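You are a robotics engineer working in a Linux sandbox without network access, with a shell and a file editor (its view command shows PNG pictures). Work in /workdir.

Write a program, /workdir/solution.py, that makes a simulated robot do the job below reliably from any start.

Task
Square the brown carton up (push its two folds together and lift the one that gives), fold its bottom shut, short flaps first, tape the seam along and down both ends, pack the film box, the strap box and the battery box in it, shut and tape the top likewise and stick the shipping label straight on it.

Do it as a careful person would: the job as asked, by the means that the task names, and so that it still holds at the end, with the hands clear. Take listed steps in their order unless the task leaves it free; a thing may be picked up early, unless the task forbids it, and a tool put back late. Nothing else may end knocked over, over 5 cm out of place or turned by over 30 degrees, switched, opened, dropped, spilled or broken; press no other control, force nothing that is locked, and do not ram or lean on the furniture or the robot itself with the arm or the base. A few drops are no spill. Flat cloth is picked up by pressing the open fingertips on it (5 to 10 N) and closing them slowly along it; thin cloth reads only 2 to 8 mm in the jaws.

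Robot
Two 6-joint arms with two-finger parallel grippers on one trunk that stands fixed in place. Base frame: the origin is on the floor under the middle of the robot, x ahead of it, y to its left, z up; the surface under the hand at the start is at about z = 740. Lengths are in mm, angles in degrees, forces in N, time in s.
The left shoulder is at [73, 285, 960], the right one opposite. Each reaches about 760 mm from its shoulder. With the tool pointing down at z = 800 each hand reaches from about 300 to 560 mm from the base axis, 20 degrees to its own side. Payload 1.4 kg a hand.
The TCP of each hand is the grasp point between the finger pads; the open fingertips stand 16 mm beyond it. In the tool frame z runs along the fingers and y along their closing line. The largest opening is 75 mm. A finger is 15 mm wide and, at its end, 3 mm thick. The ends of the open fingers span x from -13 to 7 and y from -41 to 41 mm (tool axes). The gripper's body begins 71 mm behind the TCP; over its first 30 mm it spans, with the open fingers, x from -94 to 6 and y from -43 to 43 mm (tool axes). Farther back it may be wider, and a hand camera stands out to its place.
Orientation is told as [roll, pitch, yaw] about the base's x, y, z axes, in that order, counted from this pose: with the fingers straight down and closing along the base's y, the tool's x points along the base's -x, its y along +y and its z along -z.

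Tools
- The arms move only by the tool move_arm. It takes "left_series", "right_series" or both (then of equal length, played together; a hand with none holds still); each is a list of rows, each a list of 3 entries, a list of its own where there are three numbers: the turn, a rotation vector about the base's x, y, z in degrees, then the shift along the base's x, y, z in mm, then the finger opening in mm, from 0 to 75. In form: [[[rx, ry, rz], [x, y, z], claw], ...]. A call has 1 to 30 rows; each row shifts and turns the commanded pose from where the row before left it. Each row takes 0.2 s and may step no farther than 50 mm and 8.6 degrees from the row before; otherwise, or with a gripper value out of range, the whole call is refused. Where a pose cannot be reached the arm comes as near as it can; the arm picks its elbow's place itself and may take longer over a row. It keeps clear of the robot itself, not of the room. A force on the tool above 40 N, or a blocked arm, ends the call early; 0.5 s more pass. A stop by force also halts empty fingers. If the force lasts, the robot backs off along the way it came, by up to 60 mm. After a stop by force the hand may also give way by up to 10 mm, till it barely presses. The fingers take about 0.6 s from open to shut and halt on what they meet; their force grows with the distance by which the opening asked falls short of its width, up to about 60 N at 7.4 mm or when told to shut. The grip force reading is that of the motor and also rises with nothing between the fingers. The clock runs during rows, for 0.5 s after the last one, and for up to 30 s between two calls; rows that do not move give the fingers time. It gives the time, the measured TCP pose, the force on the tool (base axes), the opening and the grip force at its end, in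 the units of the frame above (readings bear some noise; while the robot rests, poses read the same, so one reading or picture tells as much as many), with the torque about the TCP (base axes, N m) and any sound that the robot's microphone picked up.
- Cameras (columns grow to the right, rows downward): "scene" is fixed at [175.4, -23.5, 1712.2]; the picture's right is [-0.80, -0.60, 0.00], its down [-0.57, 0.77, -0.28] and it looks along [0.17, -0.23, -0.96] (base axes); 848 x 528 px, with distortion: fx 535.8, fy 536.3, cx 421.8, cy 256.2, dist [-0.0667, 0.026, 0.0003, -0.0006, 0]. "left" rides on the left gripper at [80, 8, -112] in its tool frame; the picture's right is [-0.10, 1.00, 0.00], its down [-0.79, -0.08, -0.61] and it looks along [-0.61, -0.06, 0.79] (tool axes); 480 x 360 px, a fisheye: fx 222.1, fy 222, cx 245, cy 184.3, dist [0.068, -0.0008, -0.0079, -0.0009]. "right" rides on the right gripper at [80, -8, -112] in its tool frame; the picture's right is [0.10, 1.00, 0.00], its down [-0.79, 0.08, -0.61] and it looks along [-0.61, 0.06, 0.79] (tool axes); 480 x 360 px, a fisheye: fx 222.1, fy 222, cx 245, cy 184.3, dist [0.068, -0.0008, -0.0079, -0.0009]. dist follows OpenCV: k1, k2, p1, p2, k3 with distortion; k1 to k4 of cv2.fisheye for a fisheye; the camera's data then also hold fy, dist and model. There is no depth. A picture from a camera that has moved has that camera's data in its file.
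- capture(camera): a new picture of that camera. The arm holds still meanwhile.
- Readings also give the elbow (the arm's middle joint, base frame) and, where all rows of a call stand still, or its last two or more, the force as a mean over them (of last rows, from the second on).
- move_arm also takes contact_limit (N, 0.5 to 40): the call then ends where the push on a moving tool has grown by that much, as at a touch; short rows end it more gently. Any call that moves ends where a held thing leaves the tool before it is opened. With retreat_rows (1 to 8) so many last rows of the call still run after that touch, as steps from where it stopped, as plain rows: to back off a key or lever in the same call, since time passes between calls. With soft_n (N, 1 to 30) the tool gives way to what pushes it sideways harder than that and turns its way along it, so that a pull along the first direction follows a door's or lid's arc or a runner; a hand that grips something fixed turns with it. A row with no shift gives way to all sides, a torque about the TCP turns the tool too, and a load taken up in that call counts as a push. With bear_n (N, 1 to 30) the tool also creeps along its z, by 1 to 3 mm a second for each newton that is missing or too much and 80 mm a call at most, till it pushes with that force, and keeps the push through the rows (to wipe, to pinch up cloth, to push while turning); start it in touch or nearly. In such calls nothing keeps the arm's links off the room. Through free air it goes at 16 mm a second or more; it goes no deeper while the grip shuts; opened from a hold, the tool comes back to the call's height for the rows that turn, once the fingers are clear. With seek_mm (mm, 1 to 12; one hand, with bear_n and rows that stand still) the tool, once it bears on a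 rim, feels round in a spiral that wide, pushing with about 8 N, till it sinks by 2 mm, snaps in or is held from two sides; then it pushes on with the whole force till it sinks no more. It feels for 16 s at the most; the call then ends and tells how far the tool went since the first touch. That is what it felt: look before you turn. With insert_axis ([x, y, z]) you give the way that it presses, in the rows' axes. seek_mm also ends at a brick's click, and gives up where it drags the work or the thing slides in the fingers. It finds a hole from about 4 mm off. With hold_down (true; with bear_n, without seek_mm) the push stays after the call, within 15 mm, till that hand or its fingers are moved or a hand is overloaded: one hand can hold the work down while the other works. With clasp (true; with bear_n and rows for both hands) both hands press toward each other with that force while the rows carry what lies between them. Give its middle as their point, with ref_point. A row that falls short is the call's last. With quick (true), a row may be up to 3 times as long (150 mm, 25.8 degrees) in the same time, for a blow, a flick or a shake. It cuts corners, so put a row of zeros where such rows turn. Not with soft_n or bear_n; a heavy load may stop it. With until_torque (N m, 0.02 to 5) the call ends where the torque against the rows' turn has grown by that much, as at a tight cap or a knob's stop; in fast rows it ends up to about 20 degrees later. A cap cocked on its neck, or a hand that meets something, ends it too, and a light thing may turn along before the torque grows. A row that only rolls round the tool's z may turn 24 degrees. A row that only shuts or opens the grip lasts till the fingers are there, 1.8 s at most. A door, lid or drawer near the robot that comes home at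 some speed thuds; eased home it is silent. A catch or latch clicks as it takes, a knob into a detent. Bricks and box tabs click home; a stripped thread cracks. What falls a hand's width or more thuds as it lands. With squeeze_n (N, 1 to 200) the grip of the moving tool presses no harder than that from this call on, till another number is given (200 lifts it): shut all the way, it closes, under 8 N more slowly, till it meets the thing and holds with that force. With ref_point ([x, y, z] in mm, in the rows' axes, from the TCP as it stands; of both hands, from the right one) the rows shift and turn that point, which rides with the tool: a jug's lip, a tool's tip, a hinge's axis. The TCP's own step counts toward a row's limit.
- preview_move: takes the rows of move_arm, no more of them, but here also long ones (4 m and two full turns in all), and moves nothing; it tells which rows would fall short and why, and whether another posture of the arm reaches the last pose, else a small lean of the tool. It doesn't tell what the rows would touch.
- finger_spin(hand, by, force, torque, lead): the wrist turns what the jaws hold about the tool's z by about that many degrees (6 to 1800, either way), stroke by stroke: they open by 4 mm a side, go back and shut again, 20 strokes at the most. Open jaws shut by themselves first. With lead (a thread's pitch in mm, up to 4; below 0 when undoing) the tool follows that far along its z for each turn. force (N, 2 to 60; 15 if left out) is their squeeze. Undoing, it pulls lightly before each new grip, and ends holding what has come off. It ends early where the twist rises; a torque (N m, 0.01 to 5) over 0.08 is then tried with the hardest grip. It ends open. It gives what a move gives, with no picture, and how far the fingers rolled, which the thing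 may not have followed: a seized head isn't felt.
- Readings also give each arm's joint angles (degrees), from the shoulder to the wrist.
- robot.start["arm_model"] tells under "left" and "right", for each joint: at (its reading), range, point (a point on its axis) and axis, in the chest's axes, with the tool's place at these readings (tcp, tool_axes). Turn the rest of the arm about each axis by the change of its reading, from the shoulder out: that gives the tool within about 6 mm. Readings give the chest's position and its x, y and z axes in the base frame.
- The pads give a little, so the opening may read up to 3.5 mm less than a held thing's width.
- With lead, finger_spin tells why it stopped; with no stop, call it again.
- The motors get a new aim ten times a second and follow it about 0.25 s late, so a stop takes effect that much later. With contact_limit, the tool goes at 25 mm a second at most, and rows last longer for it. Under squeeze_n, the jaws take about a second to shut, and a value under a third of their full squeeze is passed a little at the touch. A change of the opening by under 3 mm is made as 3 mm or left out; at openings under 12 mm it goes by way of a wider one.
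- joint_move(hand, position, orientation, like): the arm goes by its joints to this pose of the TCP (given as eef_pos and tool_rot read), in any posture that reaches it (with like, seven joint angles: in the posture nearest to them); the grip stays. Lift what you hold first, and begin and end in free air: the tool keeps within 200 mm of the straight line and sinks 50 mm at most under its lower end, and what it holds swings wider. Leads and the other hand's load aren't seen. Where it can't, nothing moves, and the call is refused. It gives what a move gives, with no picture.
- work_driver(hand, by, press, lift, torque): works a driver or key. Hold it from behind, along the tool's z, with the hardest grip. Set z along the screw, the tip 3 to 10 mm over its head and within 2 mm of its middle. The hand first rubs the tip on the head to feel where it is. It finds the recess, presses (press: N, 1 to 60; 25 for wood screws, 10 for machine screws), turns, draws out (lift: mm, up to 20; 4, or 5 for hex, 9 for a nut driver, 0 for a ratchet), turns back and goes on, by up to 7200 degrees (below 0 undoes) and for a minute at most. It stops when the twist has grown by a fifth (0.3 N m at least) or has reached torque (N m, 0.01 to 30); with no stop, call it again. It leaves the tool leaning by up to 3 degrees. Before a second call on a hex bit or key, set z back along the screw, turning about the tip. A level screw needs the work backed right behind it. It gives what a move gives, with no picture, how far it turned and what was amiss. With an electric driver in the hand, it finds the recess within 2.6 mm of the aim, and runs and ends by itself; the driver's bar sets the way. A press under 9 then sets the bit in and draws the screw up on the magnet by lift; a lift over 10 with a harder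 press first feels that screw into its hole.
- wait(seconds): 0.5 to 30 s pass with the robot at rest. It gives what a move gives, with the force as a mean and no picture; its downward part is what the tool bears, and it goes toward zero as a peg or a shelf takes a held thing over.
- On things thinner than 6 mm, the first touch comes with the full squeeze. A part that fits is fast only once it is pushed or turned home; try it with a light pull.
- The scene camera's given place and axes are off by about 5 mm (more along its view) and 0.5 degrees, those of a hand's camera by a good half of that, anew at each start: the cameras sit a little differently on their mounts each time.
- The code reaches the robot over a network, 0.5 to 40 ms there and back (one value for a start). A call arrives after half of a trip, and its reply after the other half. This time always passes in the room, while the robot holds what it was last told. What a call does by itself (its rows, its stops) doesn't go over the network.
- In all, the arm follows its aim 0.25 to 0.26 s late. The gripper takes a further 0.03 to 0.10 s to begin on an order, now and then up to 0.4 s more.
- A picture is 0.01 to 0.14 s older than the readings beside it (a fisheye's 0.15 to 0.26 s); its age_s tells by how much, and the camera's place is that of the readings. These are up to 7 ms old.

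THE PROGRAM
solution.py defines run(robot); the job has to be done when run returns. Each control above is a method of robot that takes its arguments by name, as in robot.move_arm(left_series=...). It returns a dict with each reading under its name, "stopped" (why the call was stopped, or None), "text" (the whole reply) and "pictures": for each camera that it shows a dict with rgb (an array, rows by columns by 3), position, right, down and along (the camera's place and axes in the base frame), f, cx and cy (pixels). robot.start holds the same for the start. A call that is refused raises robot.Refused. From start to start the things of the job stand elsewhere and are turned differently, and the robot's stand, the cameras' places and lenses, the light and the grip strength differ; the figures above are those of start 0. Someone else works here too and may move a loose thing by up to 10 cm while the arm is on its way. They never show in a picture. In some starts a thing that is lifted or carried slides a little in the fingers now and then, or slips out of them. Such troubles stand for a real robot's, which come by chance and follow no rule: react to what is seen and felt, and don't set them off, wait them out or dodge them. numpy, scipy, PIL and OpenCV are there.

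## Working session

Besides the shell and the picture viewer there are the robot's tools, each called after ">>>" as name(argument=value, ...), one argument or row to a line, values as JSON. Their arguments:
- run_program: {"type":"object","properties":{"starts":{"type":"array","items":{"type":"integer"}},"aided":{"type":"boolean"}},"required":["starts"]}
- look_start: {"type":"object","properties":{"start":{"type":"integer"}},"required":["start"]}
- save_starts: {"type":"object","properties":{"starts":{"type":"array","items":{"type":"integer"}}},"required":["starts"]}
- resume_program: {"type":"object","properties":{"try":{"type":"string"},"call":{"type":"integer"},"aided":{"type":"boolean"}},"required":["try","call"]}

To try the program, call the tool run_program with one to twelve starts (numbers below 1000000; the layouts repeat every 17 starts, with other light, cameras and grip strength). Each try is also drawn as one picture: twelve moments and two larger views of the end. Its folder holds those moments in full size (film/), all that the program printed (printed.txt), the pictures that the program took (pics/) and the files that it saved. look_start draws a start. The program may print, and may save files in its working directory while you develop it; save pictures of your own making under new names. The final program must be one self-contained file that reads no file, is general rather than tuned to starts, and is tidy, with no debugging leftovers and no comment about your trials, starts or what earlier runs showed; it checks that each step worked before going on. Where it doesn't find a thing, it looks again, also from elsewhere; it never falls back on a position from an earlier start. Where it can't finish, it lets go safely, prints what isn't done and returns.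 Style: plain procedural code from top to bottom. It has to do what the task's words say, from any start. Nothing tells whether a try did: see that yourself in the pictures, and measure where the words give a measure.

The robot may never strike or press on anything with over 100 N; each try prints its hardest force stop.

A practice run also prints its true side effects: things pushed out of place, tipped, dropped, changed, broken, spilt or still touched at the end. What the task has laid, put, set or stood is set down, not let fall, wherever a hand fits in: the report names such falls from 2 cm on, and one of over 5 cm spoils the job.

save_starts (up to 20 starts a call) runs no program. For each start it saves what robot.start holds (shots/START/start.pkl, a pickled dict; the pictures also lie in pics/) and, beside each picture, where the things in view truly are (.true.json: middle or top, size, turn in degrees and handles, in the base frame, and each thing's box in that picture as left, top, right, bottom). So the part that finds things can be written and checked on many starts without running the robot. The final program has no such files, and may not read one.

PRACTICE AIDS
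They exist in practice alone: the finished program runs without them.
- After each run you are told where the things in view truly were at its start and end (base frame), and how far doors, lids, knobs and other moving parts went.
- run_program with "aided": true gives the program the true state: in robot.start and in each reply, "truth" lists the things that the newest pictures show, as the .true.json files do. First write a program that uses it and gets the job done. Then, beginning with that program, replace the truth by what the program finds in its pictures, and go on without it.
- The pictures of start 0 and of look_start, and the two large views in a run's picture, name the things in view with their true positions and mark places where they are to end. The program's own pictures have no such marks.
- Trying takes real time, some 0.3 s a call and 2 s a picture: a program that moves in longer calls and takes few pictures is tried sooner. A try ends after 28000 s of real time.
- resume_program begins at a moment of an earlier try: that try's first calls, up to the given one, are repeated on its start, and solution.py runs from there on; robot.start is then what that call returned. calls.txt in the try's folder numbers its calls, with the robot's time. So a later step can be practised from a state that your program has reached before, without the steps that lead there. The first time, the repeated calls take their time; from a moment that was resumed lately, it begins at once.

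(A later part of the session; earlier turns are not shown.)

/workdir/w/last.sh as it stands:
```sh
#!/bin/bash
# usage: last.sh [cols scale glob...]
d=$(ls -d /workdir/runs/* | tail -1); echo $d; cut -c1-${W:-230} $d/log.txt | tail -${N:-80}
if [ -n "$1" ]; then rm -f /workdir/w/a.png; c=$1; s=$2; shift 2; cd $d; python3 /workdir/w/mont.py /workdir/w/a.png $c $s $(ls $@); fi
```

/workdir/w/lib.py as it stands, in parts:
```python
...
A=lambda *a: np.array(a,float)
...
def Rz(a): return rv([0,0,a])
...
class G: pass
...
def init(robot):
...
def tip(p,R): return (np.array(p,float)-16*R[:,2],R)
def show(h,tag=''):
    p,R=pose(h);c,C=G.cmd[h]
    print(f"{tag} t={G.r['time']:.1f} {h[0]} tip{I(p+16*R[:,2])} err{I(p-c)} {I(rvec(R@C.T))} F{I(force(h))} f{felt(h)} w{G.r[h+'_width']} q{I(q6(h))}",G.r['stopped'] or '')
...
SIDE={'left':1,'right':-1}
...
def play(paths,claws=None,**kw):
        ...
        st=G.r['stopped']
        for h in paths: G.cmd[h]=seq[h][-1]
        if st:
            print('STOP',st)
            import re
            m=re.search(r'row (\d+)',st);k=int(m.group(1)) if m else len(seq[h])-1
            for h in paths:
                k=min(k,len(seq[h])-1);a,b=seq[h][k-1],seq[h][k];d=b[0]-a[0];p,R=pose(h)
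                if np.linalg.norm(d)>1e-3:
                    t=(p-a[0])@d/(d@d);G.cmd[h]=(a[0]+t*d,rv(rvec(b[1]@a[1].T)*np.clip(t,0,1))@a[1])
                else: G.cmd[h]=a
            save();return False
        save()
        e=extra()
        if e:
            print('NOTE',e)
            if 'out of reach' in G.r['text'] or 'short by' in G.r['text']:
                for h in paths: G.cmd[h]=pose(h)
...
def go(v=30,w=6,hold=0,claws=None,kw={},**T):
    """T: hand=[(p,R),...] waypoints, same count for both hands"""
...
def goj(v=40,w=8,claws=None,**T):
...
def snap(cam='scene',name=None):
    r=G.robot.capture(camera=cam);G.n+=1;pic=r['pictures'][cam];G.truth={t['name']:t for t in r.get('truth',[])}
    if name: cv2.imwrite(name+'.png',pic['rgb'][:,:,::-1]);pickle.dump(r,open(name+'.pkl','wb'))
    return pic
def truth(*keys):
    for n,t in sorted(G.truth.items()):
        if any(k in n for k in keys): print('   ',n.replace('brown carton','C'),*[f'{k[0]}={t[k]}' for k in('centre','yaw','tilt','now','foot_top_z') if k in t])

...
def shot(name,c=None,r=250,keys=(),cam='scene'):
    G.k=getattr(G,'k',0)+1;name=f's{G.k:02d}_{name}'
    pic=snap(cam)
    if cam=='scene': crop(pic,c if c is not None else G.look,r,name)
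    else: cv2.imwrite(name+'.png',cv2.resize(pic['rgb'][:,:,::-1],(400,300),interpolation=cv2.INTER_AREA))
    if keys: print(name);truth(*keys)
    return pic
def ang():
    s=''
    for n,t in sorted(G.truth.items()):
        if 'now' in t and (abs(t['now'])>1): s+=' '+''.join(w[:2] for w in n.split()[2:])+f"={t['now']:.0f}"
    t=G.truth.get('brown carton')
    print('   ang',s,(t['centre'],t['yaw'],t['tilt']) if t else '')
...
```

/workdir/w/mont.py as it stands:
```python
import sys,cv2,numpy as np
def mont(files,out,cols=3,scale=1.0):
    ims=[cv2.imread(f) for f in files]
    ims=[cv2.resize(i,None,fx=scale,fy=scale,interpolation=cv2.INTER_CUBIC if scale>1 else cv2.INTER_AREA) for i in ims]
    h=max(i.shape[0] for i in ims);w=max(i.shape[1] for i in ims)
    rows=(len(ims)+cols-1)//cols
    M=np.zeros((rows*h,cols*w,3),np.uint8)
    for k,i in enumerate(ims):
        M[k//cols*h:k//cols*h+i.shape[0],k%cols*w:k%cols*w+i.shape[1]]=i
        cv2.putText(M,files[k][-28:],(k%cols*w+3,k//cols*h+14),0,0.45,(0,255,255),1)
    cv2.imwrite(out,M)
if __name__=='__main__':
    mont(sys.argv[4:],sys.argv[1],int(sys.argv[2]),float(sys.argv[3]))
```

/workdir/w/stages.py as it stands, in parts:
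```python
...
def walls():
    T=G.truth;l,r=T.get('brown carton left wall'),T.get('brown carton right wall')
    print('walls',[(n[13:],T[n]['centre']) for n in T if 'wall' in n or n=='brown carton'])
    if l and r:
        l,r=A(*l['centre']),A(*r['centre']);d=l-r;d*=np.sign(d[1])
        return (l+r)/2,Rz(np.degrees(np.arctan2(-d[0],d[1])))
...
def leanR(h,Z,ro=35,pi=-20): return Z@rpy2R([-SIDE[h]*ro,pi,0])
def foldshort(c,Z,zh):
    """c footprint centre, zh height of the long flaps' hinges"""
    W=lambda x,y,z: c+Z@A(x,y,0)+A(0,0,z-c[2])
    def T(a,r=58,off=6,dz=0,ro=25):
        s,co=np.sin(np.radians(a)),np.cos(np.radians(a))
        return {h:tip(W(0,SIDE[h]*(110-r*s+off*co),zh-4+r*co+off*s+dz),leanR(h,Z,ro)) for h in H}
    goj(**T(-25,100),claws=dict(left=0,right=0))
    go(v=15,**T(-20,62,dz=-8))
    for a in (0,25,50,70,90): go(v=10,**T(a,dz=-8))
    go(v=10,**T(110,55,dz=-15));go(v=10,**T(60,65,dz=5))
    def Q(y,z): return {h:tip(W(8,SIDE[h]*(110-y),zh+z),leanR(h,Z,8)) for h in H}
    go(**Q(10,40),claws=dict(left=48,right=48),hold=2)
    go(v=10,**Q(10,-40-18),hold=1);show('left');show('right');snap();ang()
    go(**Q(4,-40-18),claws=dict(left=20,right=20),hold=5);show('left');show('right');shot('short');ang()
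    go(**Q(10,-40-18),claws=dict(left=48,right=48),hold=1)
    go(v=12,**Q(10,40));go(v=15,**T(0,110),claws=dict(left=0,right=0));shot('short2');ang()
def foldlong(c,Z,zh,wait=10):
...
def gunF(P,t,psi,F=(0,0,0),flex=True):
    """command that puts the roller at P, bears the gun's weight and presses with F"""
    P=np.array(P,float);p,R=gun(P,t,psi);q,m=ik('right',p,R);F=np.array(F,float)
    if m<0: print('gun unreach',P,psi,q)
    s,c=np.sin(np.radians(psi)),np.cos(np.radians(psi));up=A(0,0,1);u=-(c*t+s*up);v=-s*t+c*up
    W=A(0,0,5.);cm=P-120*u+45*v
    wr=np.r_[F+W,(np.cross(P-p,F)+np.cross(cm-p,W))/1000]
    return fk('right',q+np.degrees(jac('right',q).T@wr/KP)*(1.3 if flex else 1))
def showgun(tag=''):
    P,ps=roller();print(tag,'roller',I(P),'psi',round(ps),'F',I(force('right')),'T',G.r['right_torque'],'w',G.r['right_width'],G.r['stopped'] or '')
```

```bash
cd /workdir; w/last.sh 3 1 's*.png'
```

```text
/workdir/runs/027_start15
nearest state [26.3, 454.7, -293.0] 26.3_454.8_-293.3.pkl 0.30000000000001137
above roller [526 -317 835] psi 79 F [0 1 0] T [0.19, 0.24, -0.08] w 21.9 
    red tape gun c=[521.0, -343.0, 979.0] y=-76.0 t=91 f=[815.0, 1144.0]
down roller [501 -317 770] psi 80 F [1 0 4] T [0.22, 0.21, -0.02] w 21.9 
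    red tape gun c=[508.0, -343.0, 914.0] y=-94.0 t=87 f=[749.0, 1079.0]
50 roller [505 -282 769] psi 78 F [5 -1 2] T [-0.01, 0.03, 0.07] w 21.9 
    red tape gun c=[509.0, -306.0, 914.0] y=-89.0 t=88 f=[749.0, 1080.0]
120 roller [492 -207 770] psi 79 F [-1 -2 0] T [0.09, -0.13, 0.11] w 21.9 
    red tape gun c=[495.0, -231.0, 914.0] y=-86.0 t=88 f=[750.0, 1078.0]
air roller [494 -184 802] psi 80 F [1 -1 -9] T [0.2, -0.04, 0.1] w 21.9 
    red tape gun c=[495.0, -209.0, 945.0] y=-86.0 t=88 f=[780.0, 1109.0]
110 roller [493 -183 824] psi 109 F [-2 1 -1] T [-0.09, 0.14, -0.05] w 21.9 
    red tape gun c=[504.0, -273.0, 936.0] y=101.0 t=90 f=[771.0, 1100.0]
140 roller [476 -179 810] psi 140 F [-6 2 -2] T [-0.27, 0.09, -0.1] w 21.9 
    red tape gun c=[499.0, -309.0, 857.0] y=105.0 t=90 f=[705.0, 1009.0]
pull roller [474 -153 819] psi 141 F [6 -4 -7] T [-0.19, 0.03, 0.14] w 21.9 
    red tape gun c=[501.0, -284.0, 862.0] y=106.0 t=90 f=[712.0, 1012.0]
up roller [483 -149 917] psi 121 F [-1 0 -9] T [-0.03, -0.05, 0.03] w 21.9 
    red tape gun c=[502.0, -260.0, 1005.0] y=104.0 t=90 f=[840.0, 1170.0]
ight_grasp_force: 56.8
right_joint angles: [-10.6, 0.4, 0.0, 107.3, 11.4, 55.8, 17.2]
right_elbow: [82.0, -303.9, 1224.2]
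right joints allow a turn about the tool's z of: [100.0, -130.0]
chest position: [-0.2, -0.0, 960.2]
chest axes: [[1.0, 0.0, 0.0003], [0.0, 1.0, -0.0001], [-0.0003, 0.0001, 1.0]]
```

View /workdir/w/a.png

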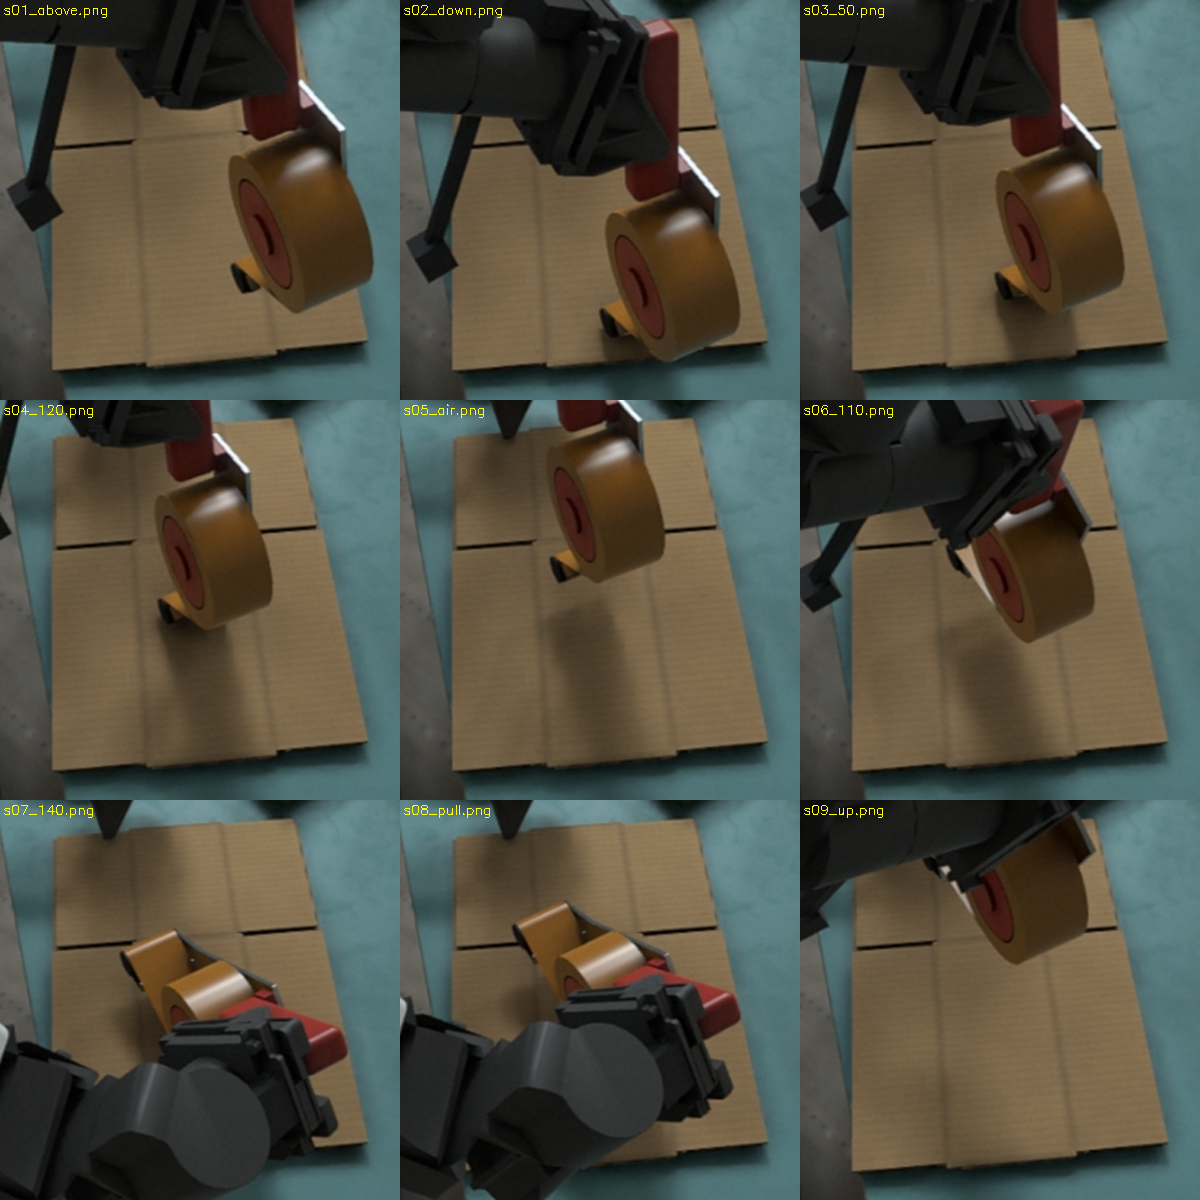

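```bash
cd /workdir; cat > solution.py <<'E'
import sys; sys.path.insert(0,'/workdir/w')
from stages import *
def run(robot):
    init(robot);G.look=A(490,-230,790)
    t=Rz(100)@A(1,0,0);P0=A(505,-300,764)
    def S(n): showgun(n);shot(n,r=170);truth('gun','tape')
    for ps in (80,105,45,20):
        go(right=gunF(P0+A(0,0,40),t,ps),hold=1)
        go(v=8,right=gunF(P0,t,ps,(0,0,-15)),hold=8);showgun('down')
        go(v=5,right=gunF(P0+70*t,t,ps,(0,0,-12)),hold=1);showgun('rolled')
        go(v=8,right=gunF(P0+100*t+A(0,0,30),t,ps),hold=1)
        go(v=8,right=gunF(P0+110*t+A(0,0,40),t,60),hold=1);S(f'air{ps}')
E
```

```text
(no output)
```

>>> resume_program(
  try="025_start15",
  call=13,
  aided=true,
)

```text
start 15: the program ran to its end; ended at 101 s after 24 calls; force stops 0; side effects: order left bottom is still touched; order gun is still touched; picture: runs/028_start15/film.png
truly, at the start (base frame, mm): film box middle [684.0, 59.0, 759.0], turned 25.0 degrees; brown carton inside top [466.0, -91.0, 818.0], turned -99.0 degrees; strap box middle [438.0, 132.0, 760.0], turned -30.0 degrees; battery box middle [488.0, 291.0, 755.0], turned -56.0 degrees; shipping label middle [651.0, 192.0, 815.0], turned -80.0 degrees; brown carton front bottom flap middle [422.0, -84.0, 742.0], turned to 0.0 degrees (shut 90.0, open 0.0); brown carton left bottom flap middle [432.0, -50.0, 748.0], turned to 0.0 degrees (shut 90.0, open 0.0); brown carton back bottom flap middle [398.0, -232.0, 751.0], turned to 0.0 degrees (shut 90.0, open 0.0); brown carton right bottom flap middle [397.0, -268.0, 744.0], turned to -0.0 degrees (shut 90.0, open 0.0); brown carton left wall middle [516.0, -64.0, 748.0], turned to 2.0 degrees (shut 90.0, open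 0.0); brown carton back wall middle [486.0, -246.0, 751.0], turned to 178.0 degrees (shut 90.0, open 0.0); brown carton right wall middle [481.0, -281.0, 744.0], turned to 2.0 degrees (shut 90.0, open 0.0); brown carton left top flap middle [599.0, -77.0, 748.0], turned to 0.0 degrees (shut 90.0, open 0.0); brown carton front top flap middle [598.0, -113.0, 742.0], turned to 0.0 degrees (shut 90.0, open 0.0); label feeder middle [676.0, 196.0, 777.0], turned -80.0 degrees; brown carton back top flap middle [574.0, -261.0, 751.0], turned to 0.0 degrees (shut 90.0, open 0.0)
truly, at the end (base frame, mm): brown carton middle [510.0, -100.0, 742.0], turned -99.0 degrees; film box middle [684.0, 59.0, 759.0], turned 25.0 degrees; brown carton inside top [466.0, -93.0, 818.0], turned -99.0 degrees; strap box middle [438.0, 132.0, 760.0], turned -30.0 degrees; battery box middle [488.0, 291.0, 755.0], turned -56.0 degrees; shipping label middle [651.0, 192.0, 815.0], turned -80.0 degrees; brown carton left bottom flap middle [432.0, -52.0, 748.0], turned to 0.4 degrees (shut 90.0, open 0.0); red tape gun middle [492.0, -158.0, 970.0], turned -80.0 degrees; brown carton left wall middle [516.0, -65.0, 748.0], turned to 2.0 degrees (shut 90.0, open 0.0); brown carton front bottom flap middle [423.0, -86.0, 742.0], turned to 0.0 degrees (shut 90.0, open 0.0); brown carton left top flap middle [600.0, -79.0, 748.0], turned to 0.0 degrees (shut 90.0, open 0.0); brown carton front top flap middle [598.0, -114.0, 742.0], turned to 0.0 degrees (shut 90.0, open 0.0); brown carton back bottom flap middle [399.0, -234.0, 751.0], turned to 0.0 degrees (shut 90.0, open 0.0); brown carton back wall middle [486.0, -248.0, 751.0], turned to 178.0 degrees (shut 90.0, open 0.0); label feeder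 middle [676.0, 196.0, 777.0], turned -80.0 degrees; brown carton right bottom flap middle [397.0, -269.0, 744.0], turned to -0.0 degrees (shut 90.0, open 0.0)
truly, parts that move: brown carton front bottom flap turns from 90 (shut) to 0 (open) degrees: 0 at the start, 0 to 0 on the way, 0 at the end; brown carton left bottom flap turns from 90 (shut) to 0 (open) degrees: 0 at the start, 0 to 0.4 on the way, 0.4 at the end; brown carton back bottom flap turns from 90 (shut) to 0 (open) degrees: 0 at the start, 0 to 0 on the way, 0 at the end; brown carton right bottom flap turns from 90 (shut) to 0 (open) degrees: -0 at the start, -0 to -0 on the way, -0 at the end; brown carton left wall turns from 90 (shut) to 0 (open) degrees: 2 at the start, 2 to 2 on the way, 2 at the end; brown carton back wall turns from 90 (shut) to 0 (open) degrees: 178 at the start, 178 to 178 on the way, 178 at the end; brown carton right wall turns from 90 (shut) to 0 (open) degrees: 2 at the start, 2 to 2 on the way, 2 at the end; brown carton left top flap turns from 90 (shut) to 0 (open) degrees: 0 at the start, 0 to 0 on the way, 0 at the end
```

```bash
cd /workdir; w/last.sh 2 1.2 's*.png'
```

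```text
/workdir/runs/028_start15
nearest state [26.3, 454.7, -293.0] 26.3_454.8_-293.3.pkl 0.30000000000001137
STOP stopped in row 30 (right hand): the arm was blocked; the commanded pose is now the measured one
down roller [507 -300 769] psi 80 F [-1 -1 0] T [0.01, 0.19, 0.02] w 21.9 stopped in row 30 (right hand): the arm was blocked; the commanded pose is now the measured one
rolled roller [505 -252 770] psi 77 F [-2 -2 0] T [0.13, 0.23, 0.08] w 21.9 
air80 roller [623 -191 904] psi 55 F [-6 -5 -5] T [0.29, 0.3, 0.03] w 21.9 
    red tape gun c=[570.0, -171.0, 1041.0] y=-55.0 t=105 f=[879.0, 1203.0]
down roller [556 -326 773] psi 98 F [1 0 2] T [0.27, 0.21, 0.01] w 21.9 
rolled roller [555 -269 774] psi 97 F [7 -2 -1] T [0.14, 0.2, 0.08] w 21.9 
air105 roller [621 -192 905] psi 55 F [-7 -6 -5] T [0.26, 0.3, 0.03] w 21.9 
    red tape gun c=[568.0, -171.0, 1042.0] y=-55.0 t=105 f=[880.0, 1204.0]
down roller [564 -261 764] psi 52 F [0 -1 1] T [-0.04, 0.21, -0.02] w 21.9 
rolled roller [574 -191 772] psi 50 F [-7 -6 -3] T [0.24, 0.24, 0.06] w 21.9 
air45 roller [626 -192 897] psi 53 F [-1 0 -10] T [0.26, 0.1, -0.06] w 21.9 
    red tape gun c=[571.0, -164.0, 1032.0] y=-57.0 t=105 f=[872.0, 1193.0]
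down roller [636 -228 763] psi 32 F [0 0 -1] T [0.19, 0.32, -0.04] w 21.9 
rolled roller [635 -158 784] psi 31 F [-5 -5 0] T [0.47, 0.14, 0.01] w 21.9 
NOTE ['right hand out of reach, approached as far as the arm can: row 1 (row 1: the arm would meet the other arm; short by 6.0 mm and 1.0 degrees)']
air20 roller [508 -191 830] psi 57 F [0 0 -8] T [0.28, -0.01, -0.03] w 21.9 
    red tape gun c=[492.0, -158.0, 970.0] y=-80.0 t=91 f=[808.0, 1132.0]
```

View /workdir/w/a.png

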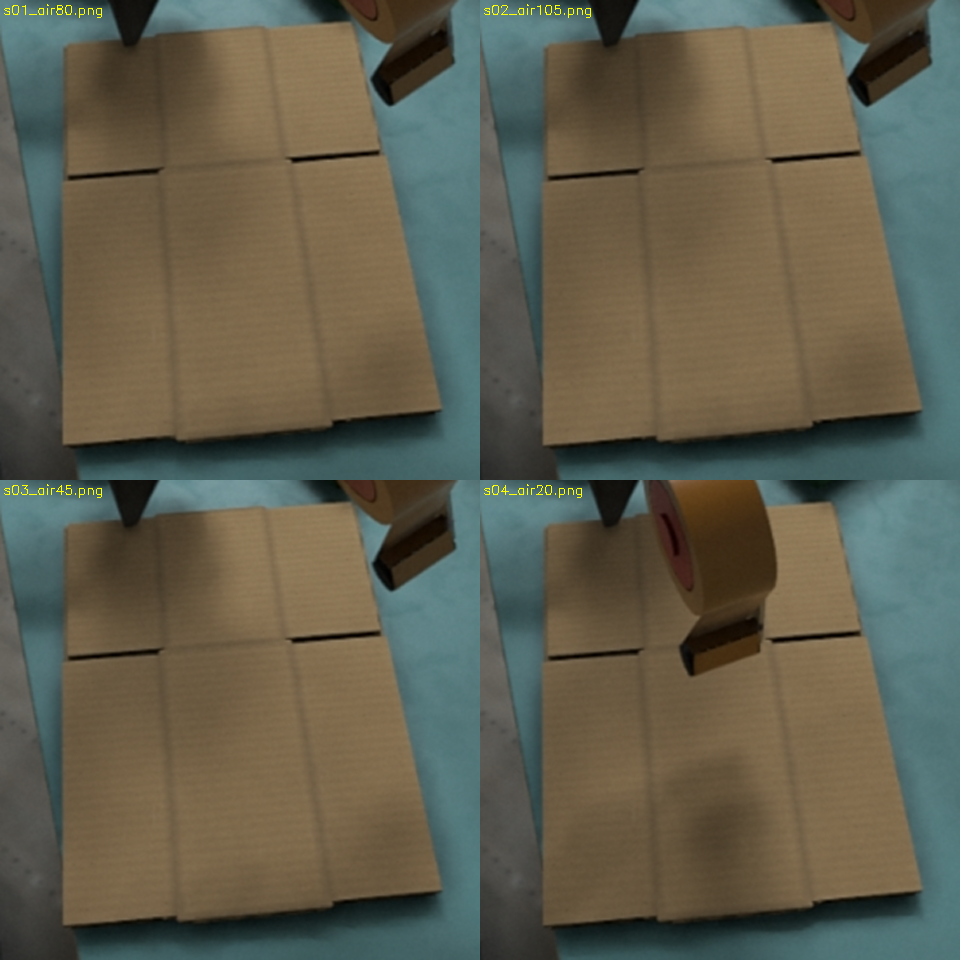

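```bash
cd /workdir; python3 - <<'E'
s=open('w/lib.py').read()
s=s.replace("""                if np.linalg.norm(d)>1e-3:
                    t=""","""                if 'now the measured' in st: G.cmd[h]=(p,R)
                elif np.linalg.norm(d)>1e-3:
                    t=""")
open('w/lib.py','w').write(s)
E
grep -rh "^STOP" runs/*/log.txt | sed 's/row [0-9]*/row N/' | cut -c1-220 | sort | uniq -c
cat > solution.py <<'E'
import sys; sys.path.insert(0,'/workdir/w')
from stages import *
def run(robot):
    init(robot);G.look=A(490,-230,790)
    t=Rz(100)@A(1,0,0);P0=A(505,-300,768)
    def S(n): showgun(n);shot(n,r=170);truth('gun','tape')
    for ps in (118,105,45,20):
        go(right=gunF(P0+A(0,0,40),t,ps),hold=1)
        go(v=15,right=gunF(P0,t,ps,(0,0,-8)),hold=8);S('down')
        go(v=5,right=gunF(P0+70*t,t,ps,(0,0,-8)),hold=1);showgun('rolled')
        go(v=8,right=gunF(P0+70*t+A(0,0,30),t,ps),hold=1)
        go(v=8,right=gunF(P0+80*t+A(0,0,40),t,60),hold=1);S(f'air{ps}')
E
```

```text
      1 STOP stopped in row N (right hand): the arm was blocked (hand on something outside); the commanded pose is now the measured one
      1 STOP stopped in row N (right hand): the arm was blocked; the commanded pose is now the measured one
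      1 STOP stopped in row N (right hand): the force on the tool passed its limit at 40 N (the readings are from after the stop); the commanded pose is now the measured one
      1 STOP stopped in row N (right hand): the held thing left the tool; the commanded pose is now the measured one
```

>>> resume_program(
  try="025_start15",
  call=13,
  aided=true,
)

```text
start 15: the program ran to its end; ended at 92 s after 28 calls; force stops 0; side effects: order left bottom is still touched; order gun is still touched; picture: runs/029_start15/film.png
truly, at the start (base frame, mm): film box middle [684.0, 59.0, 759.0], turned 25.0 degrees; brown carton inside top [466.0, -91.0, 818.0], turned -99.0 degrees; strap box middle [438.0, 132.0, 760.0], turned -30.0 degrees; battery box middle [488.0, 291.0, 755.0], turned -56.0 degrees; shipping label middle [651.0, 192.0, 815.0], turned -80.0 degrees; brown carton front bottom flap middle [422.0, -84.0, 742.0], turned to 0.0 degrees (shut 90.0, open 0.0); brown carton left bottom flap middle [432.0, -50.0, 748.0], turned to 0.0 degrees (shut 90.0, open 0.0); brown carton back bottom flap middle [398.0, -232.0, 751.0], turned to 0.0 degrees (shut 90.0, open 0.0); brown carton right bottom flap middle [397.0, -268.0, 744.0], turned to -0.0 degrees (shut 90.0, open 0.0); brown carton left wall middle [516.0, -64.0, 748.0], turned to 2.0 degrees (shut 90.0, open 0.0); brown carton back wall middle [486.0, -246.0, 751.0], turned to 178.0 degrees (shut 90.0, open 0.0); brown carton right wall middle [481.0, -281.0, 744.0], turned to 2.0 degrees (shut 90.0, open 0.0); brown carton left top flap middle [599.0, -77.0, 748.0], turned to 0.0 degrees (shut 90.0, open 0.0); brown carton front top flap middle [598.0, -113.0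, 742.0], turned to 0.0 degrees (shut 90.0, open 0.0); label feeder middle [676.0, 196.0, 777.0], turned -80.0 degrees; brown carton back top flap middle [574.0, -261.0, 751.0], turned to 0.0 degrees (shut 90.0, open 0.0)
truly, at the end (base frame, mm): brown carton middle [511.0, -101.0, 742.0], turned -99.0 degrees; film box middle [684.0, 59.0, 759.0], turned 25.0 degrees; brown carton inside top [467.0, -94.0, 818.0], turned -99.0 degrees; strap box middle [438.0, 132.0, 760.0], turned -30.0 degrees; battery box middle [488.0, 291.0, 755.0], turned -56.0 degrees; shipping label middle [651.0, 192.0, 815.0], turned -80.0 degrees; brown carton left bottom flap middle [433.0, -53.0, 748.0], turned to 0.2 degrees (shut 90.0, open 0.0); red tape gun middle [492.0, -180.0, 936.0], turned -81.0 degrees; brown carton left wall middle [516.0, -67.0, 748.0], turned to 2.0 degrees (shut 90.0, open 0.0); brown carton front bottom flap middle [423.0, -87.0, 742.0], turned to 0.0 degrees (shut 90.0, open 0.0); brown carton left top flap middle [600.0, -81.0, 748.0], turned to 0.0 degrees (shut 90.0, open 0.0); brown carton front top flap middle [598.0, -116.0, 742.0], turned to 0.0 degrees (shut 90.0, open 0.0); brown carton back bottom flap middle [398.0, -235.0, 751.0], turned to 0.0 degrees (shut 90.0, open 0.0); brown carton back wall middle [486.0, -249.0, 751.0], turned to 178.0 degrees (shut 90.0, open 0.0); brown carton right wall middle [480.0, -284.0, 744.0], turned to 2.0 degrees (shut 90.0, open 0.0); brown carton back top flap middle [574.0, -264.0, 751.0], turned to 0.0 degrees (shut 90.0, open 0.0)
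truly, parts that move: brown carton front bottom flap turns from 90 (shut) to 0 (open) degrees: 0 at the start, 0 to 0 on the way, 0 at the end; brown carton left bottom flap turns from 90 (shut) to 0 (open) degrees: 0 at the start, 0 to 0.3 on the way, 0.2 at the end; brown carton back bottom flap turns from 90 (shut) to 0 (open) degrees: 0 at the start, 0 to 0 on the way, 0 at the end; brown carton right bottom flap turns from 90 (shut) to 0 (open) degrees: -0 at the start, -0 to -0 on the way, -0 at the end; brown carton left wall turns from 90 (shut) to 0 (open) degrees: 2 at the start, 2 to 2 on the way, 2 at the end; brown carton back wall turns from 90 (shut) to 0 (open) degrees: 178 at the start, 178 to 178 on the way, 178 at the end; brown carton right wall turns from 90 (shut) to 0 (open) degrees: 2 at the start, 2 to 2 on the way, 2 at the end; brown carton left top flap turns from 90 (shut) to 0 (open) degrees: 0 at the start, 0 to 0 on the way, 0 at the end
```

```bash
cd /workdir; w/last.sh 4 .8 's*.png'
```

```text
/workdir/runs/029_start15
nearest state [26.3, 454.7, -293.0] 26.3_454.8_-293.3.pkl 0.30000000000001137
down roller [515 -313 776] psi 115 F [0 -1 7] T [0.8, 0.41, 0.09] w 21.9 
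    red tape gun c=[531.0, -412.0, 878.0] y=104.0 t=90 f=[712.0, 1044.0]
rolled roller [513 -250 775] psi 115 F [4 -5 6] T [0.86, 0.39, 0.14] w 21.9 
air118 roller [497 -221 819] psi 61 F [-6 -6 -6] T [0.33, 0.05, 0.03] w 21.9 
    red tape gun c=[488.0, -201.0, 962.0] y=-83.0 t=89 f=[798.0, 1127.0]
down roller [505 -313 774] psi 103 F [-1 0 7] T [0.55, 0.36, 0.05] w 21.9 
    red tape gun c=[520.0, -391.0, 896.0] y=116.0 t=88 f=[733.0, 1059.0]
rolled roller [513 -258 772] psi 101 F [6 -2 5] T [0.38, 0.03, 0.07] w 21.9 
air105 roller [497 -218 820] psi 61 F [-4 -4 -5] T [0.36, 0.13, 0.08] w 21.9 
    red tape gun c=[488.0, -198.0, 964.0] y=-83.0 t=89 f=[800.0, 1128.0]
down roller [501 -287 763] psi 48 F [-1 1 6] T [-0.47, 0.08, -0.1] w 21.9 
    red tape gun c=[492.0, -233.0, 901.0] y=-85.0 t=87 f=[747.0, 1056.0]
rolled roller [489 -234 765] psi 46 F [-4 -6 2] T [-0.63, -0.21, 0.1] w 21.9 
air45 roller [497 -224 810] psi 59 F [-1 1 -8] T [0.25, -0.02, -0.02] w 21.9 
    red tape gun c=[489.0, -195.0, 953.0] y=-84.0 t=88 f=[790.0, 1116.0]
down roller [513 -286 758] psi 24 F [-1 -1 6] T [-0.78, 0.05, -0.02] w 21.9 
    red tape gun c=[489.0, -190.0, 864.0] y=-83.0 t=90 f=[749.0, 980.0]
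NOTE ['right hand out of reach, approached as far as the arm can: row 14 (row 14: the arm would meet the other arm; short by 5.0 mm and 0.0 degrees)']
rolled roller [503 -230 759] psi 24 F [-4 -6 4] T [-0.78, -0.16, 0.11] w 21.9 
NOTE ['right hand out of reach, approached as far as the arm can: row 1 (row 1: the arm would meet the other arm; short by 7.0 mm and 1.0 degrees)']
air20 roller [504 -195 791] psi 64 F [0 0 -10] T [0.25, -0.04, -0.05] w 21.9 
    red tape gun c=[492.0, -180.0, 936.0] y=-81.0 t=91 f=[771.0, 1101.0]
```

View /workdir/w/a.png

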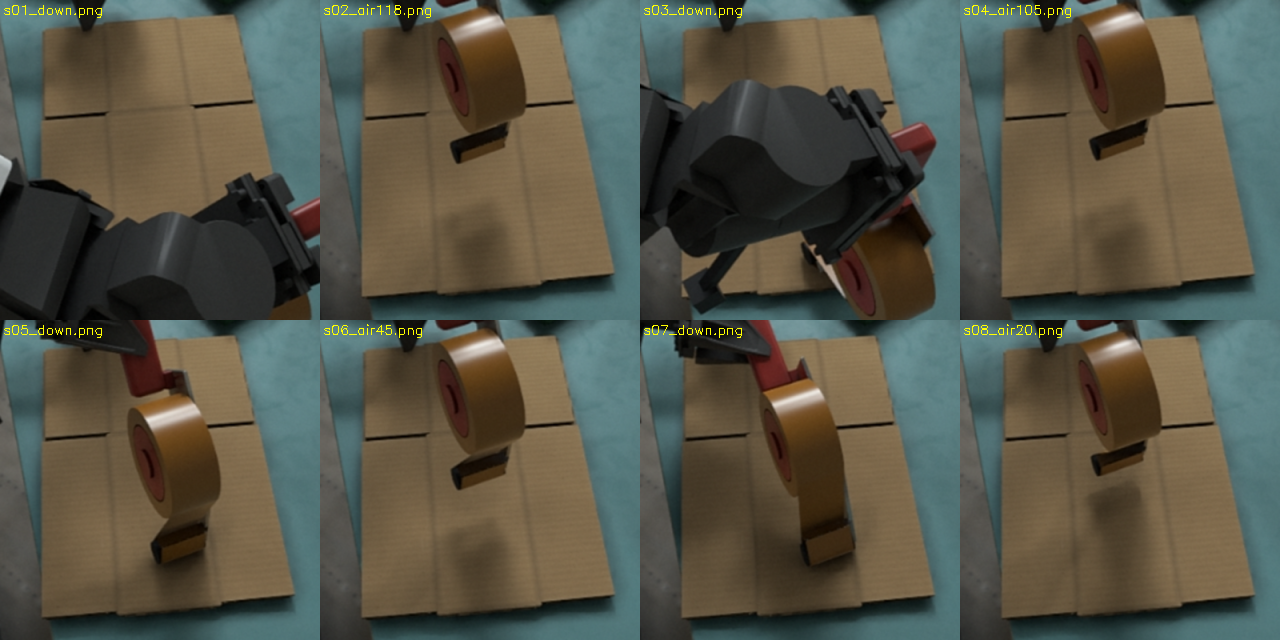

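```bash
cd /workdir
python3 - <<'E'
s=open('/workdir/w/stages.py').read()
s=s.replace("def Q(y,z): return {h:tip(W(8,","def Q(y,z): return {h:tip(W(-14,")
s=s.replace("go(**Q(4,-40-18),claws=dict(left=20,right=20),hold=5);show('left');show('right');shot('short');ang()",
"go(**Q(3,-40-18),claws=dict(left=13,right=13),hold=5);G.robot.wait(seconds=5);show('left');show('right');shot('short');ang()")
open('/workdir/w/stages.py','w').write(s)
E
cat > solution.py <<'E'
import sys; sys.path.insert(0,'/workdir/w')
from stages import *
def run(robot):
    init(robot);snap()
    c,Z=walls();c[2]=740;G.look=c+A(0,0,150)
    foldshort(c,Z,917)
    c,Z=walls() or (c,Z);c[2]=740
    foldlong(c,Z,917)
E
```

```text
(no output)
```

>>> resume_program(
  try="021_start15",
  call=51,
  aided=true,
)

```text
start 15: the program ran to its end; ended at 157 s after 34 calls; force stops 0; side effects: order back bottom is still touched; order front bottom is still touched; picture: runs/030_start15/film.png
truly, at the start (base frame, mm): film box middle [684.0, 59.0, 759.0], turned 25.0 degrees; brown carton inside top [466.0, -91.0, 818.0], turned -99.0 degrees; strap box middle [438.0, 132.0, 760.0], turned -30.0 degrees; battery box middle [488.0, 291.0, 755.0], turned -56.0 degrees; shipping label middle [651.0, 192.0, 815.0], turned -80.0 degrees; brown carton front bottom flap middle [422.0, -84.0, 742.0], turned to 0.0 degrees (shut 90.0, open 0.0); brown carton left bottom flap middle [432.0, -50.0, 748.0], turned to 0.0 degrees (shut 90.0, open 0.0); brown carton back bottom flap middle [398.0, -232.0, 751.0], turned to 0.0 degrees (shut 90.0, open 0.0); brown carton right bottom flap middle [397.0, -268.0, 744.0], turned to -0.0 degrees (shut 90.0, open 0.0); brown carton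 left wall middle [516.0, -64.0, 748.0], turned to 2.0 degrees (shut 90.0, open 0.0); brown carton back wall middle [486.0, -246.0, 751.0], turned to 178.0 degrees (shut 90.0, open 0.0); brown carton right wall middle [481.0, -281.0, 744.0], turned to 2.0 degrees (shut 90.0, open 0.0); brown carton left top flap middle [599.0, -77.0, 748.0], turned to 0.0 degrees (shut 90.0, open 0.0); brown carton front top flap middle [598.0, -113.0, 742.0], turned to 0.0 degrees (shut 90.0, open 0.0); label feeder middle [676.0, 196.0, 777.0], turned -80.0 degrees; brown carton back top flap middle [574.0, -261.0, 751.0], turned to 0.0 degrees (shut 90.0, open 0.0)
truly, at the end (base frame, mm): brown carton middle [389.0, -145.0, 901.0], turned -118.0 degrees; film box middle [684.0, 59.0, 759.0], turned 25.0 degrees; brown carton inside top [450.0, -179.0, 955.0], turned -118.0 degrees; strap box middle [438.0, 132.0, 760.0], turned -30.0 degrees; battery box middle [488.0, 291.0, 755.0], turned -56.0 degrees; shipping label middle [651.0, 192.0, 815.0], turned -80.0 degrees; brown carton front bottom flap middle [383.0, -143.0, 990.0], turned to 8.5 degrees (shut 90.0, open 0.0); brown carton back bottom flap middle [513.0, -208.0, 1009.0], turned to 1.9 degrees (shut 90.0, open 0.0); brown carton back wall middle [525.0, -213.0, 921.0], turned to 88.2 degrees (shut 90.0, open 0.0); brown carton left bottom flap middle [487.0, -107.0, 978.0], turned to 59.8 degrees (shut 90.0, open 0.0); brown carton right bottom flap middle [416.0, -242.0, 951.0], turned to 98.5 degrees (shut 90.0, open 0.0); brown carton left wall middle [510.0, -80.0, 913.0], turned to 91.8 degrees (shut 90.0, open 0.0); brown carton right wall middle [404.0, -278.0, 910.0], turned to 91.8 degrees (shut 90.0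, open 0.0); brown carton front top flap middle [399.0, -149.0, 813.0], turned to -0.1 degrees (shut 90.0, open 0.0); brown carton back top flap middle [535.0, -216.0, 833.0], turned to 1.5 degrees (shut 90.0, open 0.0); brown carton left top flap middle [520.0, -84.0, 829.0], turned to 0.0 degrees (shut 90.0, open 0.0)
truly, parts that move: brown carton front bottom flap turns from 90 (shut) to 0 (open) degrees: 0 at the start, 0 to 9.8 on the way, 8.5 at the end; brown carton left bottom flap turns from 90 (shut) to 0 (open) degrees: 0 at the start, 0 to 115.2 on the way, 59.8 at the end; brown carton back bottom flap turns from 90 (shut) to 0 (open) degrees: 0 at the start, 0 to 3.8 on the way, 1.9 at the end; brown carton right bottom flap turns from 90 (shut) to 0 (open) degrees: -0 at the start, -0 to 165 on the way, 98.5 at the end; brown carton left wall turns from 90 (shut) to 0 (open) degrees: 2 at the start, 2 to 92.5 on the way, 91.8 at the end; brown carton back wall turns from 90 (shut) to 0 (open) degrees: 178 at the start, 87.5 to 178 on the way, 88.2 at the end; brown carton right wall turns from 90 (shut) to 0 (open) degrees: 2 at the start, 2 to 92.5 on the way, 91.8 at the end; brown carton left top flap turns from 90 (shut) to 0 (open) degrees: 0 at the start, 0 to 0 on the way, 0 at the end
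```

```bash
cd /workdir; w/last.sh 3 1 's*.png'
```

```text
/workdir/runs/030_start15
nearest state [105.2, 302.3, -444.6] 105.2_302.3_-444.8.pkl 0.19999999999998863
walls [('', [359.0, -156.0, 866.0]), ('right wall', [441.0, -266.0, 866.0]), ('left wall', [431.0, -42.0, 866.0])]
 t=121.4 l tip[435 -64 920] err[15 -8 61] [-4 -6 0] F[0 0 18] f[  3.8  -5.2 -15.6] w48.1 q[44 37 68 48 100 44] 
 t=121.4 r tip[440 -249 883] err[13 5 23] [2 -4 1] F[0 1 7] f[ 2.4 -0.1 -9.7] w47.9 q[3 14 110 32 80 0] 
   ang  babofl=1 bawa=88 frtofl=-9 lebofl=78 lewa=92 ribofl=126 riwa=92 ([377.0, -150.0, 866.0], -89.0, 91)
STOP stopped in row 4 (right hand): the held thing left the tool; the commanded pose is now the measured one
 t=122.9 l tip[440 -56 920] err[0 0 0] [0 0 0] F[0 1 3] f[-0.1  0.1  0.2] w13.1 q[44 36 70 46 101 43] stopped in row 4 (right hand): the held thing left the tool; the commanded pose is now the measured one
 t=122.9 r tip[443 -263 880] err[0 0 0] [0 0 0] F[-1 -2 1] f[-0.1 -0.   0.1] w11.2 q[2 14 110 32 82 0] stopped in row 4 (right hand): the held thing left the tool; the commanded pose is now the measured one
   ang  bawa=88 frtofl=-2 lebofl=77 lewa=92 ribofl=165 riwa=92 ([380.0, -158.0, 866.0], -89.0, 91)
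   ang  bawa=90 lebofl=59 lewa=90 ribofl=99 riwa=90 ([368.0, -162.0, 866.0], -92.0, 90)
walls [('', [368.0, -162.0, 866.0]), ('left wall', [449.0, -54.0, 866.0]), ('right wall', [440.0, -277.0, 866.0]), ('back wall', [522.0, -168.0, 866.0])]
 t=143.5 l tip[364 -159 962] err[-56 -5 53] [-3 6 -7] F[-18 14 15] f[ 10.  -12.6 -12.8] w0.0 q[47 33 75 31 68 40] 
 t=143.5 r tip[552 -207 960] err[82 -27 49] [-5 -21 -4] F[19 -4 6] f[-11.5   2.6  -4. ] w0.0 q[0 19 99 14 59 3] 
   ang  batofl=4 bawa=88 frbofl=10 frtofl=-3 lebofl=59 lewa=92 ribofl=98 riwa=92 ([369.0, -166.0, 866.0], -102.0, 90)
   ang  babofl=2 batofl=2 bawa=88 frbofl=8 lebofl=60 lewa=92 ribofl=98 riwa=92 ([389.0, -145.0, 901.0], -118.0, 83)
walls [('', [389.0, -145.0, 901.0]), ('back wall', [525.0, -213.0, 921.0]), ('left wall', [510.0, -80.0, 913.0]), ('right wall', [404.0, -278.0, 910.0])]
```

View /workdir/w/a.png

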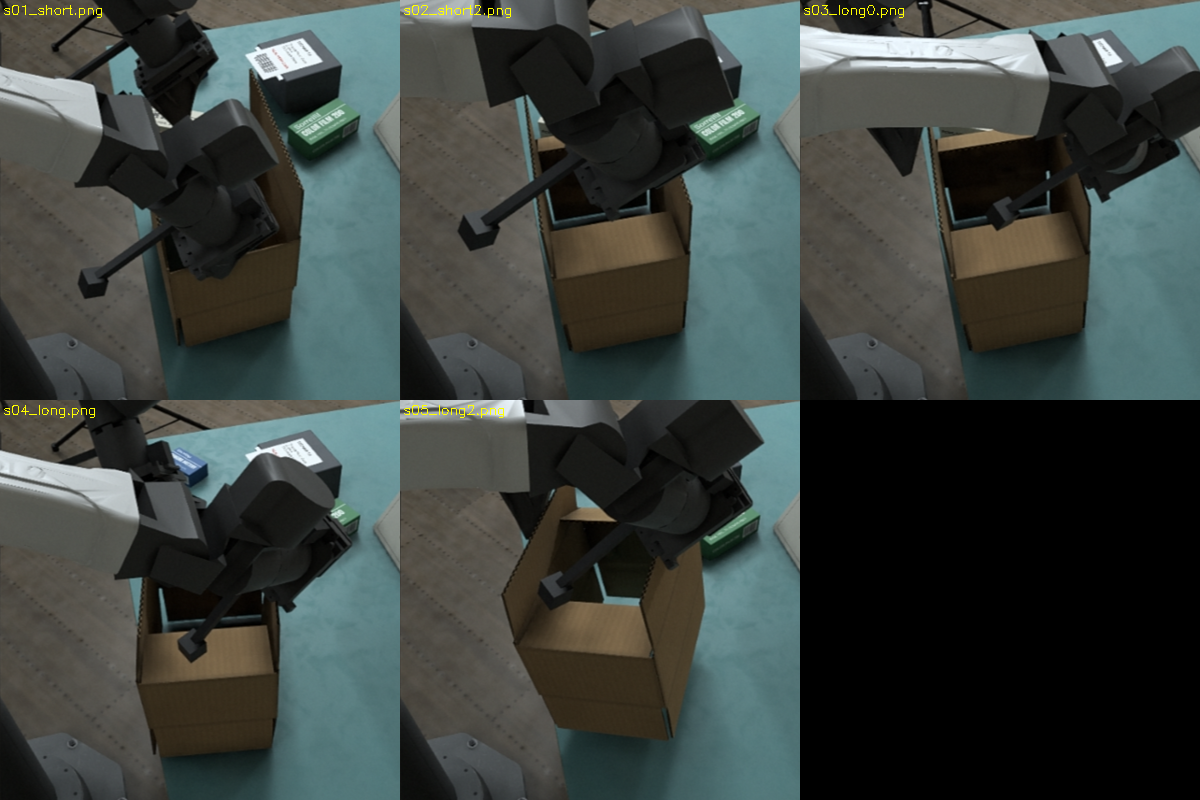

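```bash
cd /workdir; cat > solution.py <<'E'
import sys; sys.path.insert(0,'/workdir/w')
from stages import *
def run(robot):
    init(robot);snap()
    c,Z=walls();c[2]=740;G.look=c+A(0,0,150);zh=917
    W=lambda x,y,z: c+Z@A(x,y,0)+A(0,0,z-c[2])
    def T(a,r=58,off=6,dz=0,ro=25):
        s,co=np.sin(np.radians(a)),np.cos(np.radians(a))
        return {h:tip(W(-10,SIDE[h]*(110-r*s+off*co),zh-4+r*co+off*s+dz),leanR(h,Z,ro)) for h in H}
    goj(**T(-25,100),claws=dict(left=0,right=0))
    go(v=15,**T(-20,62,dz=-8))
    for a in (0,25,50,70,90): go(v=15,**T(a,dz=-8))
    for w in (0,15,30,30,60):
        go(v=15,**T(130,50,dz=-15,ro=10),hold=1);snap();ang()
        t0=time.time()
        while w>0: robot.wait(seconds=min(w,30));w-=30
        print('real',time.time()-t0);show('left');show('right')
        go(v=15,**T(60,60,dz=10,ro=10),hold=2);snap();ang()
    robot.wait(seconds=30);snap();ang()
    robot.wait(seconds=30);snap();ang()
E
```

```text
(no output)
```

>>> resume_program(
  try="021_start15",
  call=51,
  aided=true,
)

```text
start 15: the program ran to its end; ended at 331 s after 37 calls; force stops 0; side effects: none; picture: runs/031_start15/film.png
truly, at the start (base frame, mm): film box middle [684.0, 59.0, 759.0], turned 25.0 degrees; brown carton inside top [466.0, -91.0, 818.0], turned -99.0 degrees; strap box middle [438.0, 132.0, 760.0], turned -30.0 degrees; battery box middle [488.0, 291.0, 755.0], turned -56.0 degrees; shipping label middle [651.0, 192.0, 815.0], turned -80.0 degrees; brown carton front bottom flap middle [422.0, -84.0, 742.0], turned to 0.0 degrees (shut 90.0, open 0.0); brown carton left bottom flap middle [432.0, -50.0, 748.0], turned to 0.0 degrees (shut 90.0, open 0.0); brown carton back bottom flap middle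 [398.0, -232.0, 751.0], turned to 0.0 degrees (shut 90.0, open 0.0); brown carton right bottom flap middle [397.0, -268.0, 744.0], turned to -0.0 degrees (shut 90.0, open 0.0); brown carton left wall middle [516.0, -64.0, 748.0], turned to 2.0 degrees (shut 90.0, open 0.0); brown carton back wall middle [486.0, -246.0, 751.0], turned to 178.0 degrees (shut 90.0, open 0.0); brown carton right wall middle [481.0, -281.0, 744.0], turned to 2.0 degrees (shut 90.0, open 0.0); brown carton left top flap middle [599.0, -77.0, 748.0], turned to 0.0 degrees (shut 90.0, open 0.0); brown carton front top flap middle [598.0, -113.0, 742.0], turned to 0.0 degrees (shut 90.0, open 0.0); label feeder middle [676.0, 196.0, 777.0], turned -80.0 degrees; brown carton back top flap middle [574.0, -261.0, 751.0], turned to 0.0 degrees (shut 90.0, open 0.0)
truly, at the end (base frame, mm): brown carton middle [358.0, -147.0, 866.0], turned -89.0 degrees; film box middle [684.0, 59.0, 759.0], turned 25.0 degrees; strap box middle [438.0, 132.0, 760.0], turned -30.0 degrees; battery box middle [488.0, 291.0, 755.0], turned -56.0 degrees; shipping label middle [651.0, 192.0, 815.0], turned -80.0 degrees; brown carton right bottom flap middle [437.0, -224.0, 921.0], turned to 78.1 degrees (shut 90.0, open 0.0); brown carton left bottom flap middle [432.0, -75.0, 922.0], turned to 76.9 degrees (shut 90.0, open 0.0); brown carton front bottom flap middle [358.0, -147.0, 955.0], turned to 0.2 degrees (shut 90.0, open 0.0); brown carton back bottom flap middle [510.0, -151.0, 955.0], turned to 1.3 degrees (shut 90.0, open 0.0); brown carton right wall middle [436.0, -261.0, 866.0], turned to 87.6 degrees (shut 90.0, open 0.0); brown carton left wall middle [433.0, -37.0, 866.0], turned to 87.6 degrees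 (shut 90.0, open 0.0); brown carton back wall middle [511.0, -151.0, 866.0], turned to 92.4 degrees (shut 90.0, open 0.0); brown carton right top flap middle [435.0, -261.0, 782.0], turned to -0.0 degrees (shut 90.0, open 0.0); brown carton left top flap middle [433.0, -37.0, 782.0], turned to 0.0 degrees (shut 90.0, open 0.0); brown carton front top flap middle [357.0, -147.0, 778.0], turned to -0.1 degrees (shut 90.0, open 0.0); brown carton back top flap middle [510.0, -151.0, 778.0], turned to 1.3 degrees (shut 90.0, open 0.0)
truly, parts that move: brown carton front bottom flap turns from 90 (shut) to 0 (open) degrees: 0 at the start, -0.4 to 0.2 on the way, 0.2 at the end; brown carton left bottom flap turns from 90 (shut) to 0 (open) degrees: 0 at the start, 0 to 129.3 on the way, 76.9 at the end; brown carton back bottom flap turns from 90 (shut) to 0 (open) degrees: 0 at the start, 0 to 1.8 on the way, 1.3 at the end; brown carton right bottom flap turns from 90 (shut) to 0 (open) degrees: -0 at the start, -0 to 127.2 on the way, 78.1 at the end; brown carton left wall turns from 90 (shut) to 0 (open) degrees: 2 at the start, 2 to 88.7 on the way, 87.6 at the end; brown carton back wall turns from 90 (shut) to 0 (open) degrees: 178 at the start, 91.3 to 178 on the way, 92.4 at the end; brown carton right wall turns from 90 (shut) to 0 (open) degrees: 2 at the start, 2 to 88.7 on the way, 87.6 at the end; brown carton left top flap turns from 90 (shut) to 0 (open) degrees: 0 at the start, 0 to 0 on the way, 0 at the end
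```

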